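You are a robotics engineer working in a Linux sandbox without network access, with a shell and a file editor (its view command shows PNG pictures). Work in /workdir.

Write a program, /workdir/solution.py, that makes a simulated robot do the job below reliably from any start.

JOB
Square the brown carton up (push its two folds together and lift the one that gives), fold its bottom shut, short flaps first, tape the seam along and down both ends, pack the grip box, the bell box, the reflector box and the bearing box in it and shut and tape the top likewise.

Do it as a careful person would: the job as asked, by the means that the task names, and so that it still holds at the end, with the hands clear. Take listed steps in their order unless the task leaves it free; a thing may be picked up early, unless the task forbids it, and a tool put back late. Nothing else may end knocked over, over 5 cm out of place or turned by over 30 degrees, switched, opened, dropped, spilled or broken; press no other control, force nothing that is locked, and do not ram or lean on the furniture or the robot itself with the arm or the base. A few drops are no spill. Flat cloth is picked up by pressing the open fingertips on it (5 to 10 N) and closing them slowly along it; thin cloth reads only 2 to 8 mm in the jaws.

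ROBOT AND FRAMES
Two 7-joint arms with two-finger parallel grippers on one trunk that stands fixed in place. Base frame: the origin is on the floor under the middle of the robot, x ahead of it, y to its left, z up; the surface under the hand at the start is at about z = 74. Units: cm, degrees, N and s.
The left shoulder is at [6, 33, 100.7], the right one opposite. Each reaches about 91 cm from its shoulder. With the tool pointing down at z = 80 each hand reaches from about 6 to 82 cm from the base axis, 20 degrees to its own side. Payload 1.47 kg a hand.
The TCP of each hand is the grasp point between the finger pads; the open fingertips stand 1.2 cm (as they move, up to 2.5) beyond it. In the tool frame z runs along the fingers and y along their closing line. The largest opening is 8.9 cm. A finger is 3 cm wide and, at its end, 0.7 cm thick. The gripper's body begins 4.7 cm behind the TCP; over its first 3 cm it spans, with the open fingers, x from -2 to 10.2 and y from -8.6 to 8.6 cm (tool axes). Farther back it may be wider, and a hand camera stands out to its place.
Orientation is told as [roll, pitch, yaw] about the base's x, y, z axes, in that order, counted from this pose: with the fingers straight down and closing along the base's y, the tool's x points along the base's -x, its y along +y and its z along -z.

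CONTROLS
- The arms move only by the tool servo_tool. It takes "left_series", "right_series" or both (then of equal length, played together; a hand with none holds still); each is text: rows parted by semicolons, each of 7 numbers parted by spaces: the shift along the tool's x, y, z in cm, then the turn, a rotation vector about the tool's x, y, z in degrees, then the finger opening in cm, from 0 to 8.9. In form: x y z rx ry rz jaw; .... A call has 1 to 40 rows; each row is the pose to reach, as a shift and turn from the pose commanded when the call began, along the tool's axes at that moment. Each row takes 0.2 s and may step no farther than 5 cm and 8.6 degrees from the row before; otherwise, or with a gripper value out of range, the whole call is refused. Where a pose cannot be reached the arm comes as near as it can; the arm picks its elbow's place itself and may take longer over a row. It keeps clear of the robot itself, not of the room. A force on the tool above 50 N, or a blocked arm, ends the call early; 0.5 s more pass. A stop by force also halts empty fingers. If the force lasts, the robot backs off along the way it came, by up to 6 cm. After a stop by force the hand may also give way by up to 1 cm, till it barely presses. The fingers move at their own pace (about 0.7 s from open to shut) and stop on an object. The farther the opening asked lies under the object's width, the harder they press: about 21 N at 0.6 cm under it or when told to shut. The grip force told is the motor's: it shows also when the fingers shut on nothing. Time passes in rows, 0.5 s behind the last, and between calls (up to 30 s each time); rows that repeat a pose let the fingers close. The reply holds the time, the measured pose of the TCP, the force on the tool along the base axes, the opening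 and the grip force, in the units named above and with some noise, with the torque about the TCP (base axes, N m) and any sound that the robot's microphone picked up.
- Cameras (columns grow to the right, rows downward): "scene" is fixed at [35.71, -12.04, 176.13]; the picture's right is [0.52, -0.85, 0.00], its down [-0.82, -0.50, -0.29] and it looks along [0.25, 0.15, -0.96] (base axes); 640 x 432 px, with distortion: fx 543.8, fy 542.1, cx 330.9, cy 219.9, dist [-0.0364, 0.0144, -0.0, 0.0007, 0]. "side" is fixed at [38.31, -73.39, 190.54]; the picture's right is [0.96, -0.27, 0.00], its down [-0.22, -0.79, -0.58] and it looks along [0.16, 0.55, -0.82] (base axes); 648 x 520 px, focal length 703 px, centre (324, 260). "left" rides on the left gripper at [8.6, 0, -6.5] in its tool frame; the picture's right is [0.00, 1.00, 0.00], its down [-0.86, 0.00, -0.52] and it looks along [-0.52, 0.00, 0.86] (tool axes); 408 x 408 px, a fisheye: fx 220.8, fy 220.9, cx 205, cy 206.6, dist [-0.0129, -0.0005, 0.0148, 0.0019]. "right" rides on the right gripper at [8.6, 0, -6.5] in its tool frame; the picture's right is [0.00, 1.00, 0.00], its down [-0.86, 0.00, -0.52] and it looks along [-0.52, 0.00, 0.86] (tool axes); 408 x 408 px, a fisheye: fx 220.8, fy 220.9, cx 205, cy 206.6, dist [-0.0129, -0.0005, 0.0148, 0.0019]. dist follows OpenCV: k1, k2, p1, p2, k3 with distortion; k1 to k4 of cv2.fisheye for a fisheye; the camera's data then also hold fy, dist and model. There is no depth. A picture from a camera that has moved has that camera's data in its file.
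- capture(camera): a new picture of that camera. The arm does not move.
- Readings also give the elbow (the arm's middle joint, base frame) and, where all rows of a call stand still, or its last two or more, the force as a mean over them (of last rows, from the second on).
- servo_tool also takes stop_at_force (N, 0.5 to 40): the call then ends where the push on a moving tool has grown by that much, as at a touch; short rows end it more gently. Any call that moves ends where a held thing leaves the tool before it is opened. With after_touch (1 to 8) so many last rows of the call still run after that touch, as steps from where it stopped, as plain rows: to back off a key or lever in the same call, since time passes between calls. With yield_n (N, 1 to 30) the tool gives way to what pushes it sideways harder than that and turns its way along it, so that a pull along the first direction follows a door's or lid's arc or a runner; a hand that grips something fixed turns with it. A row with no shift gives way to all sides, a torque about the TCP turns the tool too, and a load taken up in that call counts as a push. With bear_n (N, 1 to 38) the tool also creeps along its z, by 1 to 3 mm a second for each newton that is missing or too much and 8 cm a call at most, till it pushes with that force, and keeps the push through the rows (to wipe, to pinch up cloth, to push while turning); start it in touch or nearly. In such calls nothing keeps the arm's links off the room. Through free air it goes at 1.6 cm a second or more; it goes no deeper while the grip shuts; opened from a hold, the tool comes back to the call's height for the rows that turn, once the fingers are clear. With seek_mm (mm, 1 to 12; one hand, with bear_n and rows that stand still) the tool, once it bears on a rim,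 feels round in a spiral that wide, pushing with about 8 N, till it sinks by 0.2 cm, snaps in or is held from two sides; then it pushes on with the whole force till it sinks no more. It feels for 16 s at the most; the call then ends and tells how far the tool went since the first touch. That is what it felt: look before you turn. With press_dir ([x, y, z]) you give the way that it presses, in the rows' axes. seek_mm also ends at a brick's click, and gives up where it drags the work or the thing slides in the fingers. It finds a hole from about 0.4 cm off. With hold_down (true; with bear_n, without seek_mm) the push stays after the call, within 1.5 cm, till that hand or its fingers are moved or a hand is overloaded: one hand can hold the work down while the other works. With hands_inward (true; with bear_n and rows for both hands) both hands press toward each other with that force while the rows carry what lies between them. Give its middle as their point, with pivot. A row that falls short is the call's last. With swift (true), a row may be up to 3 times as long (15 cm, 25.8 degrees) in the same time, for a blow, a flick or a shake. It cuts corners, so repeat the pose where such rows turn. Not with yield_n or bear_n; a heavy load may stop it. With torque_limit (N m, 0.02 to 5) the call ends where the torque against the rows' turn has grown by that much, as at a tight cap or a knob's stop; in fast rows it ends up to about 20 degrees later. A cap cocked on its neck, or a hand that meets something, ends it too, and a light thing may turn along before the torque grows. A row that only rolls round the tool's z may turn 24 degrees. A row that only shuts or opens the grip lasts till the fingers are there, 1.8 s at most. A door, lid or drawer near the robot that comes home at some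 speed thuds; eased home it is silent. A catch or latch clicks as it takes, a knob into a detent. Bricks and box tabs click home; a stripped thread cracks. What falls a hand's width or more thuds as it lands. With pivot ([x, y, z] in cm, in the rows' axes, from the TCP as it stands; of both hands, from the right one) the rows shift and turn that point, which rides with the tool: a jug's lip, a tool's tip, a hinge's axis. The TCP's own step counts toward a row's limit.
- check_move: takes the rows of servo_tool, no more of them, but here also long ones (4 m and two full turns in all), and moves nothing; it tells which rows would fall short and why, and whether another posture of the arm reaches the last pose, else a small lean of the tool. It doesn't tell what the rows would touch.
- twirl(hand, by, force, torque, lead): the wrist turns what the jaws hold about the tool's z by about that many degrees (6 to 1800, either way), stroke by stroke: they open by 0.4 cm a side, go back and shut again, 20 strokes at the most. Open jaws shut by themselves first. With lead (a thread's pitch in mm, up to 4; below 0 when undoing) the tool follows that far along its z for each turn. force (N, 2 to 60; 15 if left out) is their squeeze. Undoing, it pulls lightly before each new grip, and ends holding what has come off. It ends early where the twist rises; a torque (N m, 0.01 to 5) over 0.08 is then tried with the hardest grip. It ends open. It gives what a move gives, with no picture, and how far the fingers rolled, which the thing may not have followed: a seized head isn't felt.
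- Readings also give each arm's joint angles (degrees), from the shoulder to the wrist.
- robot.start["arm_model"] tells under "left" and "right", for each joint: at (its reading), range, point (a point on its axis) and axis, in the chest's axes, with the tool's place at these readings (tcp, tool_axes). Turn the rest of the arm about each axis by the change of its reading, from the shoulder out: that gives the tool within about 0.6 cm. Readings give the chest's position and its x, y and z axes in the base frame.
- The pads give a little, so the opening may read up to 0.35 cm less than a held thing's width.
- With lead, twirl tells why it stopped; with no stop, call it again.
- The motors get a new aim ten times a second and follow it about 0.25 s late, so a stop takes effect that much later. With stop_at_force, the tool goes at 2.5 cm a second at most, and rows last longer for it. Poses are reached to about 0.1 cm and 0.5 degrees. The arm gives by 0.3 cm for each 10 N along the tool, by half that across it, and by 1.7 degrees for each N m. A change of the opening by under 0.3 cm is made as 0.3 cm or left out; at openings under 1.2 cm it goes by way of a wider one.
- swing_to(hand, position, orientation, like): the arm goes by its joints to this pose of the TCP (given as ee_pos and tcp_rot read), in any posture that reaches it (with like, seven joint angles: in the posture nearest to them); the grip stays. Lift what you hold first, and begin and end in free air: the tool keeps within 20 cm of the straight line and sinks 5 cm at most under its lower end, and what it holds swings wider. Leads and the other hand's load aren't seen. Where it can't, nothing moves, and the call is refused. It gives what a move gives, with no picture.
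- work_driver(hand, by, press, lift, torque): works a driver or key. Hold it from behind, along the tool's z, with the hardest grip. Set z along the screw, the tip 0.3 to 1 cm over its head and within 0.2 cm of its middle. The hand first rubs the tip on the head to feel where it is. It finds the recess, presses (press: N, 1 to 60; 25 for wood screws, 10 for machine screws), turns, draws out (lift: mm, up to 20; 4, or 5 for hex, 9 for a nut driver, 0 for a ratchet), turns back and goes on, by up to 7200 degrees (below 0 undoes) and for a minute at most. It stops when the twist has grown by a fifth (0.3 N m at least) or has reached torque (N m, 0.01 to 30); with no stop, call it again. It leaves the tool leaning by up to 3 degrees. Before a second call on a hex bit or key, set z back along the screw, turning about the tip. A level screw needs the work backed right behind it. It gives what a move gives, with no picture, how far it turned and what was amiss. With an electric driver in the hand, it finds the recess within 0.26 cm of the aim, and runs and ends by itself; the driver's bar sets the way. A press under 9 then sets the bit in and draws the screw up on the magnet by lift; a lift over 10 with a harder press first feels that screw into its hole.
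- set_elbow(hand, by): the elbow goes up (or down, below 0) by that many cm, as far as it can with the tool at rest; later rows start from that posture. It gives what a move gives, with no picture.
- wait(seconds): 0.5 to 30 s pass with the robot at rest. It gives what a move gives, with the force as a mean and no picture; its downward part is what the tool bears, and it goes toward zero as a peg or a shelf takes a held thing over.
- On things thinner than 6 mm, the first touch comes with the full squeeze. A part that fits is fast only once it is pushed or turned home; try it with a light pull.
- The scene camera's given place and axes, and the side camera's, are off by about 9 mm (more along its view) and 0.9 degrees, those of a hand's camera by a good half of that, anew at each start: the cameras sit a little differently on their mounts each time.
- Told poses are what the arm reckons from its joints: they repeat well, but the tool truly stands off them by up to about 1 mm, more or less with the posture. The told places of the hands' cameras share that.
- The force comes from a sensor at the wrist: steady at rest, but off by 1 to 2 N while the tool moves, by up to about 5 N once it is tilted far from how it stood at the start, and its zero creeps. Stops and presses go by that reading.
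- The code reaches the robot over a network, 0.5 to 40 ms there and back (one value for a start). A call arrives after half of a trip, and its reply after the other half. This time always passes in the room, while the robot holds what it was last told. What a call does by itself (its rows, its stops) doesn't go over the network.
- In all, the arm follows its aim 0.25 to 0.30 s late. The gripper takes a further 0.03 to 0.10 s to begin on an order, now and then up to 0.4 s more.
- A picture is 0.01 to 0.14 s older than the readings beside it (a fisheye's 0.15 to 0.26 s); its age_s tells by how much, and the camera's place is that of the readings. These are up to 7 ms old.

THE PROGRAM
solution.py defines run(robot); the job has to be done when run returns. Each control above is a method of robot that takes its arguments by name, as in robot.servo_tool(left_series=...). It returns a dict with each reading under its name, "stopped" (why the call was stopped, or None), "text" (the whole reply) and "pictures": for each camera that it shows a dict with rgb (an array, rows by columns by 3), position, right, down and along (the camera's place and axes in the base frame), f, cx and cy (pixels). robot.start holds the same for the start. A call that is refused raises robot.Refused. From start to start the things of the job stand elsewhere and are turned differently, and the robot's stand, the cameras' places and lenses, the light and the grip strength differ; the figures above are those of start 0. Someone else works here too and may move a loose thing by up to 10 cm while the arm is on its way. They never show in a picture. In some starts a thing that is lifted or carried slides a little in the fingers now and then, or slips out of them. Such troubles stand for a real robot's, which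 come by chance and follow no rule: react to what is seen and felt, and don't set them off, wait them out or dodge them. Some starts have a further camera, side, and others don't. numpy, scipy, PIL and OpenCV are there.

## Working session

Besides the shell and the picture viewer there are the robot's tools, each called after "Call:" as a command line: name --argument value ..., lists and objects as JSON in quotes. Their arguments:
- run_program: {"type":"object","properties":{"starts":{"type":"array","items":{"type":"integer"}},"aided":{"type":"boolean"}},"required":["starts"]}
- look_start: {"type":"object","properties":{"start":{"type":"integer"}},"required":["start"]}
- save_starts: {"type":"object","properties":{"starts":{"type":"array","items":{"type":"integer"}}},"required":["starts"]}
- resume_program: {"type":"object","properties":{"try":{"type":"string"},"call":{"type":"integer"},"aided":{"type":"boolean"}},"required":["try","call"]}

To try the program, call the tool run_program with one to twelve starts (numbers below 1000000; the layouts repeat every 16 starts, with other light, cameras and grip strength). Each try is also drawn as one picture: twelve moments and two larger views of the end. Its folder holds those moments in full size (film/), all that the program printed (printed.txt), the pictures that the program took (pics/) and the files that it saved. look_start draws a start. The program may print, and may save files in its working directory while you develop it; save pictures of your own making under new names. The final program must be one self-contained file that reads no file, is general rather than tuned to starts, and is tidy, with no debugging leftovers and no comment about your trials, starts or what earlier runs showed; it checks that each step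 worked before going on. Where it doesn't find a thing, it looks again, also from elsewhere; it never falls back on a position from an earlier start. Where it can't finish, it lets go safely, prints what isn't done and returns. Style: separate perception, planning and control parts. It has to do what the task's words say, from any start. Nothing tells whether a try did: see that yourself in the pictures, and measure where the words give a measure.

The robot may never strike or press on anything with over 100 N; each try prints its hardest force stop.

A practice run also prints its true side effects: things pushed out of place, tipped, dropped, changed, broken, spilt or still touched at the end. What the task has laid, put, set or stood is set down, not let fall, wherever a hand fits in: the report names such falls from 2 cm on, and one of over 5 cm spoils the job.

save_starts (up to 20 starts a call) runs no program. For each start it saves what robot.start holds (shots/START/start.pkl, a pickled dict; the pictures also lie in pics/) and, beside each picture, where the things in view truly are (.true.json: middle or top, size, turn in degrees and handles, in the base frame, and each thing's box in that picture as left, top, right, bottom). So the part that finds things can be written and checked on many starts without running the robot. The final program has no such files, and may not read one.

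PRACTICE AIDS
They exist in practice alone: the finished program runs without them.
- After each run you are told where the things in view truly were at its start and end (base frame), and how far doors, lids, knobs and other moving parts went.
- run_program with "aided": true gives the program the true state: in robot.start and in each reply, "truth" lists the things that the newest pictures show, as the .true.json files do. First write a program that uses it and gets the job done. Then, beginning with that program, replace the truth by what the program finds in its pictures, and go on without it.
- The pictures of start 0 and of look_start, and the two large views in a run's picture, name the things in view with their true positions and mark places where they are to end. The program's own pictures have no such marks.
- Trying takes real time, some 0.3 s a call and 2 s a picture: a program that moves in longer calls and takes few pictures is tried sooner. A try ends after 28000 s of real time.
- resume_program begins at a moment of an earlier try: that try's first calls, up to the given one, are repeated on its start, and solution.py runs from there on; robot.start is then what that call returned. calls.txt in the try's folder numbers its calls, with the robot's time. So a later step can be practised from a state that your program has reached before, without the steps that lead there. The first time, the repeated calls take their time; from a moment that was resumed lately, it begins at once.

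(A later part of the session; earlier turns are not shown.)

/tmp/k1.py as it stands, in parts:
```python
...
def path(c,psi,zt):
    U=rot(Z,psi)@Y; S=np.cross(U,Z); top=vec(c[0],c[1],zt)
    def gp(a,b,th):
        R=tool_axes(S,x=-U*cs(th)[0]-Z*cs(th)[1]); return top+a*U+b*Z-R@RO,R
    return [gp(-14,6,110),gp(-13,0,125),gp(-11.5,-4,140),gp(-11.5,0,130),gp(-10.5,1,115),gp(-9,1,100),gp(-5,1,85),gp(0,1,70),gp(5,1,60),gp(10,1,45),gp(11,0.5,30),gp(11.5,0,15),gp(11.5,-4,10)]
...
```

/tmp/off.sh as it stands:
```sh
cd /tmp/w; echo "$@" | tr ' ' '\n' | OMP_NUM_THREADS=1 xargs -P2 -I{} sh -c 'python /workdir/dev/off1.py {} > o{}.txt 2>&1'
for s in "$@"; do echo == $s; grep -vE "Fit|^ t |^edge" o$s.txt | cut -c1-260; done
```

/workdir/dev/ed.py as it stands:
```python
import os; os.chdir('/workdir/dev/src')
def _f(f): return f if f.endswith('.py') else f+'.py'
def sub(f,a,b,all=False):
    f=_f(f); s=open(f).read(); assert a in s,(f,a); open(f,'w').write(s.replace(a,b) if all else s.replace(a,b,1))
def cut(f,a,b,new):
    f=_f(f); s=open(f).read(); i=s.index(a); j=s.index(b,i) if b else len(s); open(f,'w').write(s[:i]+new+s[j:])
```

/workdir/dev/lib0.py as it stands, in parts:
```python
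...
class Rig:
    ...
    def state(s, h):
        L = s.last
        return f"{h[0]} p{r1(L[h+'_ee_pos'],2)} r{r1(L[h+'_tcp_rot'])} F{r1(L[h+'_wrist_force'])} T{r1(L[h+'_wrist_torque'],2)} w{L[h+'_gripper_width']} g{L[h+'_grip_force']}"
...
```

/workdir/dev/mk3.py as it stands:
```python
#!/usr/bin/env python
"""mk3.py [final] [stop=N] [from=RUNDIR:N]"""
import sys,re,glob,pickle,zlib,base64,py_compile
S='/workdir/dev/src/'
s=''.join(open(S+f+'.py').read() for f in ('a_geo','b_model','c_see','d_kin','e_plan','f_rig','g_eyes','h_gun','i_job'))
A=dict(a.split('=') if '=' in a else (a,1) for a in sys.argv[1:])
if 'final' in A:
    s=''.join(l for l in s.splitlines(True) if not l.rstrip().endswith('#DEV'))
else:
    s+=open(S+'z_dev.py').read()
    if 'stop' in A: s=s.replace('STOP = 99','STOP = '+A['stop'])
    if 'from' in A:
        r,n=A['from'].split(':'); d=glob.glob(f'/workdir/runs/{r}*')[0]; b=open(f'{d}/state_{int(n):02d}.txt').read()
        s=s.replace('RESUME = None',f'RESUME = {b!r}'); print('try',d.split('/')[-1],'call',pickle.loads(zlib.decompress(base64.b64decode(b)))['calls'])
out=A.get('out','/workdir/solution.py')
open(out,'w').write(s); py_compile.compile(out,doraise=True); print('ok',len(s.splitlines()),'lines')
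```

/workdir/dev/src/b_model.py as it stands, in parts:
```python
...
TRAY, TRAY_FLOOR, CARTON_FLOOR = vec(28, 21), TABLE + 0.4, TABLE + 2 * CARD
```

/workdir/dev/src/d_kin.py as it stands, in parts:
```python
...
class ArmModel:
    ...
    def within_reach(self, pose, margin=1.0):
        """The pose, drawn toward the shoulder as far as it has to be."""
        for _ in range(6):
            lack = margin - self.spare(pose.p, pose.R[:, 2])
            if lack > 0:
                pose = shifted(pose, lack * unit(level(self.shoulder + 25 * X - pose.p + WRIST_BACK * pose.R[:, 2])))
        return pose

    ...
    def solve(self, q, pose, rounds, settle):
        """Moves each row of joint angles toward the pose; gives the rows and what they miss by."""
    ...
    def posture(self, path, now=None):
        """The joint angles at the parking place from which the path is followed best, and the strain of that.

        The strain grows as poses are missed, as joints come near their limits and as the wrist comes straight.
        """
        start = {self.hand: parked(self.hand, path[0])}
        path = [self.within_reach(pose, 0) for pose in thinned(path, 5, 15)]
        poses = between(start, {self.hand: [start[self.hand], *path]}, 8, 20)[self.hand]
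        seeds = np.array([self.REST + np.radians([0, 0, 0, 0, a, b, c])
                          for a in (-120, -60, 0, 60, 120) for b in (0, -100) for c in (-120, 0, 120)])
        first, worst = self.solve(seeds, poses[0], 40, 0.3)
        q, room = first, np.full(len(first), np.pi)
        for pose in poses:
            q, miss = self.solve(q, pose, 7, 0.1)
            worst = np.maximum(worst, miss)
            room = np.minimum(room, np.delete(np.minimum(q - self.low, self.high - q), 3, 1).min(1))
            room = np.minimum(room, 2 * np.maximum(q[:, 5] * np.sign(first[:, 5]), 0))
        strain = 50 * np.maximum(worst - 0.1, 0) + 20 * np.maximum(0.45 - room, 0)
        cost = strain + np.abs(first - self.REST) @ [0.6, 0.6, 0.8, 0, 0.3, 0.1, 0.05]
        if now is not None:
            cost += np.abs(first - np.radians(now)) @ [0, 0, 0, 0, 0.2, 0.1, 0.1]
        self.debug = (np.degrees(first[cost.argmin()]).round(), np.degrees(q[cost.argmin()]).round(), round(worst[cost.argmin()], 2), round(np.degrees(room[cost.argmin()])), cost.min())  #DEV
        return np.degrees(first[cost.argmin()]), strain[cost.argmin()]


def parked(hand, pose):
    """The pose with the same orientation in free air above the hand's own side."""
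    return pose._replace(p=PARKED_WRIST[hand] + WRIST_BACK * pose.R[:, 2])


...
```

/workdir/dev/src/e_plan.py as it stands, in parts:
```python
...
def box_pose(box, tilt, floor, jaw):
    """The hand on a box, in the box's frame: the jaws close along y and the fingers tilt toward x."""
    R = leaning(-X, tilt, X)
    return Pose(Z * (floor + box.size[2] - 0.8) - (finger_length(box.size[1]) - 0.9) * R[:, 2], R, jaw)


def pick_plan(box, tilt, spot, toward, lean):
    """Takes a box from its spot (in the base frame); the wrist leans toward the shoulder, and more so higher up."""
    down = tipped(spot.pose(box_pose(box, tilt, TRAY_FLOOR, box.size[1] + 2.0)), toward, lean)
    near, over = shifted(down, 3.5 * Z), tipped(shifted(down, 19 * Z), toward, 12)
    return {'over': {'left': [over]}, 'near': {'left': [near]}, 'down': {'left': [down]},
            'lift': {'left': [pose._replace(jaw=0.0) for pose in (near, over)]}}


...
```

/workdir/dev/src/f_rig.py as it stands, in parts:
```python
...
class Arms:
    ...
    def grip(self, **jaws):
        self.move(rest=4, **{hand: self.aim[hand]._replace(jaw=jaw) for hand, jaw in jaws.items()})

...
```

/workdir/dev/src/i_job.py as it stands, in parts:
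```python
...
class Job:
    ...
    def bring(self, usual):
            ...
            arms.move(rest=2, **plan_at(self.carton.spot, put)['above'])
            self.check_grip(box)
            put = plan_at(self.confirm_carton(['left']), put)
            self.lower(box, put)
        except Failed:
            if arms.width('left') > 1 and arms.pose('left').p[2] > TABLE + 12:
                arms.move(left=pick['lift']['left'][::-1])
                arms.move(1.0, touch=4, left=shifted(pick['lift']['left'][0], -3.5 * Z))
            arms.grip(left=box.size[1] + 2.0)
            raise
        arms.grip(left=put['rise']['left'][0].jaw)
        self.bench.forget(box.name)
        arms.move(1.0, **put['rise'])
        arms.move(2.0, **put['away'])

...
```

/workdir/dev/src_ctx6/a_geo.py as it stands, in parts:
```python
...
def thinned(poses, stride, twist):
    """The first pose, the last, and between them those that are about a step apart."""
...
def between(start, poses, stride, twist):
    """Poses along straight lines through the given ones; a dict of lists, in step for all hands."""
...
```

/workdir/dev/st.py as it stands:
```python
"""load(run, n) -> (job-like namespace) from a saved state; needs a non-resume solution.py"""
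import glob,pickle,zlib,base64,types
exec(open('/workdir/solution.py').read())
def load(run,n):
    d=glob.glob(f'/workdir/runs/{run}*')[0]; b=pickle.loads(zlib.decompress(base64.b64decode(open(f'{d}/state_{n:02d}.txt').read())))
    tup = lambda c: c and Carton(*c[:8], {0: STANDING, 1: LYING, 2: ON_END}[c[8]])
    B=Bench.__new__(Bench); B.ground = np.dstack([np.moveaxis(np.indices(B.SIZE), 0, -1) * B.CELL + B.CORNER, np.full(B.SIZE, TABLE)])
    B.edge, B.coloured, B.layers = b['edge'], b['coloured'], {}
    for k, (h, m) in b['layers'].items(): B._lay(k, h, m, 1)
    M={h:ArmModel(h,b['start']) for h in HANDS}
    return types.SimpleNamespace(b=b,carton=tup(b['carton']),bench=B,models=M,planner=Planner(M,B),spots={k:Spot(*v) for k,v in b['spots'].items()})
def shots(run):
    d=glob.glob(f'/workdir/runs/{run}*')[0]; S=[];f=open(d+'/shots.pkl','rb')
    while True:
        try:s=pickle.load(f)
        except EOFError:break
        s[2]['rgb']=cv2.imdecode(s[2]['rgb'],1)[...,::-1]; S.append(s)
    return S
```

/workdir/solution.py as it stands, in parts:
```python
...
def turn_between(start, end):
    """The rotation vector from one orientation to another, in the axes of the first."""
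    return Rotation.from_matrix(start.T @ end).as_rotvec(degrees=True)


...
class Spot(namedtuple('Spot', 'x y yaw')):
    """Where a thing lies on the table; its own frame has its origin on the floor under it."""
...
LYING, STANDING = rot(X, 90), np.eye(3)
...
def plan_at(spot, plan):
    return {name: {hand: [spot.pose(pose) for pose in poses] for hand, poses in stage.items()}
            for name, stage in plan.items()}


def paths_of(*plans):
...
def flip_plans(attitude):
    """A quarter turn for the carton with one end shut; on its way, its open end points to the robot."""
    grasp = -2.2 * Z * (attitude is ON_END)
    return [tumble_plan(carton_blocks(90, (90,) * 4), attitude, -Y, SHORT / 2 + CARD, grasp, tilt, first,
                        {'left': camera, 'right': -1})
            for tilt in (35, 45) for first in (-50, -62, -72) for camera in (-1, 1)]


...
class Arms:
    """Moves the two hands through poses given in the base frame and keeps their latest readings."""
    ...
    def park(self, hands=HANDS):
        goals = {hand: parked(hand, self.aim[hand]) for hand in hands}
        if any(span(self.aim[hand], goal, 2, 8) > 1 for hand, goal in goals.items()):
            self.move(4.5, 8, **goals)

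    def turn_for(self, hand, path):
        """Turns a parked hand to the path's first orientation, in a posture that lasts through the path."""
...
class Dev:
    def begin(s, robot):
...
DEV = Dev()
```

```bash
cd /workdir; cat > /tmp/e3.py <<'EOF'
exec(open('/workdir/dev/ed.py').read())
cut('d_kin', "        start = {self.hand: parked(self.hand, path[0])}", "        strain = 50", '''        start, path = parked(self.hand, path[0]), [self.within_reach(pose, 0) for pose in thinned(path, 5, 15)]
        transit, work = (between({self.hand: poses[0]}, {self.hand: poses}, 8, 20)[self.hand]
                         for poses in ([start, path[0]], path))
        seeds = np.array([self.REST + np.radians([0, 0, 0, 0, a, b, c])
                          for a in (-120, -60, 0, 60, 120) for b in (0, -100) for c in (-120, 0, 120)])
        first, worst = self.solve(seeds, start, 40, 0.3)
        q, room, bends = first, np.full(len(first), np.pi), []
        for pose in transit + work:
            q, miss = self.solve(q, pose, 7, 0.1)
            worst = np.maximum(worst, miss)
            room = np.minimum(room, np.delete(np.minimum(q - self.low, self.high - q), 3, 1).min(1))
            bends.append(q[:, 5])
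        bends = np.array(bends[len(transit):])
        room = np.minimum(room, 2.5 * np.maximum(bends * np.sign(bends[0]), 0).min(0))
''')
sub('e_plan', "box_pose(box, tilt, TRAY_FLOOR, box.size[1] + 2.0)", "box_pose(box, tilt, TRAY_FLOOR, box.size[1] + 1.7)")
sub('i_job', "arms.grip(left=box.size[1] + 2.0)", "arms.grip(left=pick['down']['left'][0].jaw)")
EOF
python /tmp/e3.py && python dev/mk3.py && sh /tmp/off.sh 4 5 10 8 2>&1 | grep -v "at \[\|push room\|spot \[" | cut -c1-150 | tr '\n' ';'; python /tmp/t1.py 2>&1 | sed -n 3,8p | cut -c1-200
```

```text
ok 2250 lines
== 4;  slide 4.7 ;  hold1 6.0 ;  flip2 2.7 ;  grip box 4.1 ;  bell box 2.9 ;  reflector box 6.7 ;  bearing box 2.9 ;== 5;  tape 2.6 ;  hold1 4.9 ;  hold1 9.1 ;  flip1 3.1 ;  flip2 6.0 ;  reflector box 9.3 ;  bearing box 2.6 ;== 10;  open 9.2 ;  over 9.1 ;  stand 4.3 ;  gun 2.7 ;  gun 2.7 ;  hold1 7.2 ;  flip1 9.6 ;  flip2 9.6 ;  grip box 3.0 ;  reflector box 6.3 ;== 8;  reshort 3.2 ;  gun 9.1 ;  gun 9.1 ;  grip box 2.7 ;  reflector box 7.4 ;  short2 2.9 ;  costs [ 7.3  7.4  1.2  1.2  0.7  0.7 22.2 22.3  2.4  2.5  1.2  1.3] chose 5 9.7
left (array([-11.,  -9.,  -3., 115., -91., -53.,   2.]), array([-46.,  66.,  83., 125., -40.,  17., -17.]), np.float64(0.0), 0, np.float64(10.207402815650418))
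right (array([ -7., -33.,  -6., 131.,  78.,  83.,   8.]), array([-14.,  44.,  -5.,  68.,  42., 111.,  64.]), np.float64(0.0), 67, np.float64(1.1937930861097434))
  costs [ 7.   6.   3.1  1.1  3.   0.8 15.9 15.4  2.4  1.9  1.8  1.2] chose 5 9.8
left (array([-11.,  -9.,  -3., 115., -91., -53.,   2.]), array([-44.,  68.,  79., 125., -44.,  15., -17.]), np.float64(0.0), 0, np.float64(10.207402815650418))
right (array([ -7., -33.,  -6., 131.,  78.,  83.,   8.]), array([-13.,  46.,  -6.,  70.,  41., 109.,  62.]), np.float64(0.0), 66, np.float64(1.1937930861097434))
```

```bash
cd /workdir; python dev/mk3.py out=/tmp/base.py >/dev/null; cat /tmp/base.py > solution.py; cat >> solution.py <<'EOF'

def run(robot):
    DEV.begin(robot); arms = Arms(robot); arms.park(); out=open('chk.txt','w')
    for spot in (Spot(54.2,-18.4,196.2), Spot(54,-13,202), Spot(61,-15,186)):
      for i, plan in enumerate(flip_plans(STANDING)):
        if i in (0,1,6,7): continue
        path = paths_of(plan_at(spot, plan))['left']
        arms.turn_for('left', path); d = arms.models['left'].debug
        start = arms.aim['left']; rows = thinned(path, 4, 10)
        txt = '; '.join(' '.join(f'{v:.3f}' for v in (*(start.R.T @ (r.p - start.p)), *turn_between(start.R, r.R), r.jaw)) for r in rows)
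        t=time.time(); r = robot.check_move(left_series=txt)
        print(spot[2], i, len(rows), np.round(arms.state['left_joint angles']), d[2:4], round(time.time()-t,1), [k for k in r if not k.startswith(('left','right'))] if i==2 else '', r['text'][:600].replace('\n',' | '), file=out)
EOF
echo ok
```

```text
ok
```

Call:
run_program --starts '[17]' --aided true

```text
start 17: the program ran to its end; ended at 98 s after 49 calls; force stops 0; side effects: none; picture: runs/037_start17/film.png
truly, at the start (base frame, cm): brown carton middle [61.7, -17.5, 74.2], turned -96.0 degrees; grip box middle [54.9, 6.0, 75.9], turned 91.0 degrees; brown carton inside top [57.5, -17.1, 81.3], turned -96.0 degrees; bell box middle [67.9, 6.3, 76.4], turned 91.0 degrees; reflector box middle [67.7, 15.6, 75.7], turned 91.0 degrees; bearing box middle [55.2, 15.3, 75.9], turned 91.0 degrees; brown carton back bottom flap middle [51.8, -30.5, 75.1], turned to 0.0 degrees (shut 90.0, open 0.0); black spares tray middle [60.3, 10.6, 74.7], turned 91.0 degrees; brown carton front bottom flap middle [53.4, -16.6, 74.2], turned to 0.0 degrees (shut 90.0, open 0.0); brown carton left bottom flap middle [54.1, -13.7, 74.8], turned to 0.0 degrees (shut 90.0, open 0.0); brown carton back wall middle [60.1, -31.4, 75.1], turned to 178.0 degrees (shut 90.0, open 0.0); brown carton left wall middle [62.1, -14.6, 74.8], turned to 2.0 degrees (shut 90.0, open 0.0); brown carton left top flap middle [70.0, -15.4, 74.8], turned to 0.0 degrees (shut 90.0, open 0.0); brown carton back top flap middle [68.5, -32.4, 75.1], turned to 0.0 degrees (shut 90.0, open 0.0); brown carton front top flap middle [70.0, -18.5, 74.2], turned to 0.0 degrees (shut 90.0, open 0.0)
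truly, at the end (base frame, cm): brown carton middle [61.7, -17.5, 74.2], turned -96.0 degrees; grip box middle [54.9, 6.0, 75.9], turned 91.0 degrees; brown carton inside top [57.5, -17.1, 81.3], turned -96.0 degrees; bell box middle [67.9, 6.3, 76.4], turned 91.0 degrees; reflector box middle [67.7, 15.6, 75.7], turned 91.0 degrees; bearing box middle [55.2, 15.3, 75.9], turned 91.0 degrees; brown carton back bottom flap middle [51.8, -30.5, 75.1], turned to 0.0 degrees (shut 90.0, open 0.0); red tape gun middle [58.4, -55.3, 76.9], turned 0.0 degrees; brown carton back wall middle [60.1, -31.4, 75.1], turned to 178.0 degrees (shut 90.0, open 0.0); brown carton front bottom flap middle [53.4, -16.6, 74.2], turned to 0.0 degrees (shut 90.0, open 0.0)
truly, parts that move: brown carton back bottom flap turns from 90 (shut) to 0 (open) degrees: 0 at the start, 0 to 0 on the way, 0 at the end; brown carton front bottom flap turns from 90 (shut) to 0 (open) degrees: 0 at the start, 0 to 0 on the way, 0 at the end; brown carton left bottom flap turns from 90 (shut) to 0 (open) degrees: 0 at the start, 0 to 0 on the way, 0 at the end; brown carton back wall turns from 90 (shut) to 0 (open) degrees: 178 at the start, 178 to 178 on the way, 178 at the end; brown carton left wall turns from 90 (shut) to 0 (open) degrees: 2 at the start, 2 to 2 on the way, 2 at the end; brown carton left top flap turns from 90 (shut) to 0 (open) degrees: 0 at the start, 0 to 0 on the way, 0 at the end; brown carton back top flap turns from 90 (shut) to 0 (open) degrees: 0 at the start, 0 to 0 on the way, 0 at the end; brown carton front top flap turns from 90 (shut) to 0 (open) degrees: 0 at the start, 0 to 0 on the way, 0 at the end
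0, np.float64(10.751999365294377))
    POSTURE left (array([ 78., -34., -58., 103., 175., -27., -99.]), array([ 15.,   6.,   8., 129.,  83.,  51.,  88.]), np.float64(5.47), 0, np.float64(281.9725622116549))
    POSTURE left (array([-11.,  -9.,  -4., 114., -99., -49.,  17.]), array([-58.,  73.,  86., 133., -46.,  20.,  -6.]), np.float64(0.0), 0, np.float64(11.412406054624526))
    POSTURE left (array([-11., -10.,  -4., 116., -90., -48., 175.]), array([-57.,  63.,  85., 136., -47.,  12., 172.]), np.float64(3.74), 0, np.float64(192.66508611617738))
    POSTURE left (array([  63.,  -42.,  -41.,  137.,   24.,   -2., -125.]), array([ 144.,  -91.,  -70.,  114.,   99.,  -52., -160.]), np.float64(0.0), 10, np.float64(8.242036036954895))
    POSTURE left (array([  62.,  -23.,  -56.,  106., -155.,  -25., -117.]), array([ -14.,   40.,   40.,   91., -145.,  -49.,  -62.]), np.float64(0.52), 0, np.float64(33.454199260716315))
    POSTURE left (array([ -12.,  -11.,   -4.,  114., -105.,  -41.,   23.]), array([-54.,  46.,  86., 128.,   4.,  27., -38.]), np.float64(0.0), 0, np.float64(10.755406075694316))
    POSTURE left (array([ 55., -36., -41., 137.,   7.,  -5.,  73.]), array([-56.,  54.,  88., 131., -29.,  23., 163.]), np.float64(0.0), 0, np.float64(11.549415989389862))
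    POSTURE left (array([-12., -12.,  -4., 117., -92., -39.,   4.]), array([-56.,  46.,  88., 132., -12.,  20., -30.]), np.float64(0.0), 0, np.float64(10.755426169396282))
    POSTURE left (array([  -9.,   -7.,   -3.,  113., -100.,  -62.,   14.]), array([ 21.,  67., -28.,  44., -95., -89., 103.]), np.float64(2.8), 6, np.float64(143.98205905099624))
    POSTURE left (array([ -9.,  -8.,  -3., 114., -93., -61.,   2.]), array([  16.,   72.,  -17.,   27., -106.,  -84.,  106.]), np.float64(0.54), 11, np.float64(29.020060470842193))
    POSTURE left (array([ 31., -33., -18., 134.,  60.,  25.,  34.]), array([ 11.,  35.,   7.,  83.,  50.,  73., 105.]), np.float64(0.0), 7, np.float64(9.028872629443535))
    POSTURE left (array([ -10.,   -8.,   -3.,  113., -104.,  -54.,   17.]), array([-23.,  50.,  58.,  86.,  13.,  60., -56.]), np.float64(0.0), 0, np.float64(11.0213492341309))
    POSTURE left (array([ 14., -30.,  -6., 130.,  81.,  30.,  13.]), array([ 13.,  81., 108.,  11., 121., -90., -47.]), np.float64(3.95), 0, np.float64(203.7498527367227))
    POSTURE left (array([-11.,  -9.,  -3., 114., -95., -53.,   3.]), array([-29.,  50.,  66.,  94.,   4.,  49., -57.]), np.float64(0.0), 0, np.float64(10.997777851675854))
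```

```bash
cd /workdir; cut -c1-420 runs/037*/chk.txt
```

```text
196.2 2 15 [ 91. -47. -52. 107. 147. -29. -70.] (np.float64(2.31), 0) 0.9 ['stopped', 'text', 'every row is in reach', 'truth', 'pictures'] every row is in reach
196.2 3 15 [ -8.  -9.  -5. 114. -99. -53.  16.] (np.float64(0.0), 0) 0.4  every row is in reach
196.2 4 16 [ 62. -42. -38. 135.  43.   4.  37.] (np.float64(3.76), 0) 0.1  every row is in reach
196.2 5 16 [ -9.  -9.  -5. 115. -91. -53.   2.] (np.float64(0.0), 0) 0.3  every row is in reach
196.2 8 14 [ 47. -36. -31. 137.  35.   8.  56.] (np.float64(0.0), 1) 0.2  every row is in reach
196.2 9 14 [ -10.  -10.   -5.  113. -105.  -45.   20.] (np.float64(0.0), 0) 0.5  every row is in reach
196.2 10 16 [ 61. -40. -45. 138.  -3.  -3.  78.] (np.float64(0.0), 0) 0.1  every row is in reach
196.2 11 16 [-11. -10.  -5. 116. -93. -44.   4.] (np.float64(0.0), 0) 0.4  every row is in reach
202 2 14 [ 82. -38. -55. 105. 167. -25. -85.] (np.float64(5.47), 0) 1.1 ['stopped', 'text', 'every row is in reach', 'truth', 'pictures'] every row is in reach
202 3 14 [ -8. -10.  -7. 114. -99. -48.  17.] (np.float64(0.0), 0) 0.5  every row is in reach
202 4 15 [ 67. -44. -50. 137. -14.  -3.  86.] (np.float64(3.74), 0) 0.1  every row is in reach
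202 5 15 [  64.  -42.  -42.  137.   20.   -2. -122.] (np.float64(0.0), 10) 0.4  every row is in reach
202 8 14 [  61.  -23.  -56.  106. -152.  -25. -120.] (np.float64(0.52), 0) 0.1  every row is in reach
202 9 14 [ -10.  -10.   -5.  113. -106.  -41.   24.] (np.float64(0.0), 0) 0.4  every row is in reach
202 10 15 [ 56. -36. -42. 137.   0.  -5.  79.] (np.float64(0.0), 0) 0.2  every row is in reach
202 11 15 [-12. -12.  -5. 117. -92. -39.   4.] (np.float64(0.0), 0) 0.4  every row is in reach
186 2 14 [  4. -32.  -0. 132.  78.  47.  24.] (np.float64(0.0), 29) 0.1 ['stopped', 'text', 'every row is in reach', 'truth', 'pictures'] every row is in reach
186 3 14 [  -7.   -7.   -5.  112. -100.  -62.   14.] (np.float64(2.8), 6) 1.2  every row is in reach
186 4 14 [  4. -32.   1. 131.  86.  45.  11.] (np.float64(0.0), 24) 0.1  every row is in reach
186 5 14 [ -7.  -8.  -5. 114. -93. -61.   1.] (np.float64(0.54), 11) 1.3  every row is in reach
186 8 15 [ 30. -33. -17. 134.  61.  25.  34.] (np.float64(0.0), 7) 0.1  every row is in reach
186 9 15 [  -9.   -8.   -5.  112. -104.  -54.   17.] (np.float64(0.0), 0) 0.4  every row is in reach
186 10 15 [ 14. -30.  -6. 130.  80.  30.  14.] (np.float64(3.95), 0) 1.1  every row is in reach
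186 11 15 [ -9.  -9.  -5. 114. -95. -52.   3.] (np.float64(0.0), 0) 0.4  every row is in reach
```

```bash
cd /workdir; ls; wc -l dev/src/*.py
```

```text
__pycache__
dev
pics
runs
shots
solution.py
start0
   117 dev/src/a_geo.py
   169 dev/src/b_model.py
   386 dev/src/c_see.py
   110 dev/src/d_kin.py
   637 dev/src/e_plan.py
   151 dev/src/f_rig.py
   100 dev/src/g_eyes.py
    96 dev/src/h_gun.py
   385 dev/src/i_job.py
    25 dev/src/s1.py
    15 dev/src/s2.py
    99 dev/src/z_dev.py
  2290 total
```

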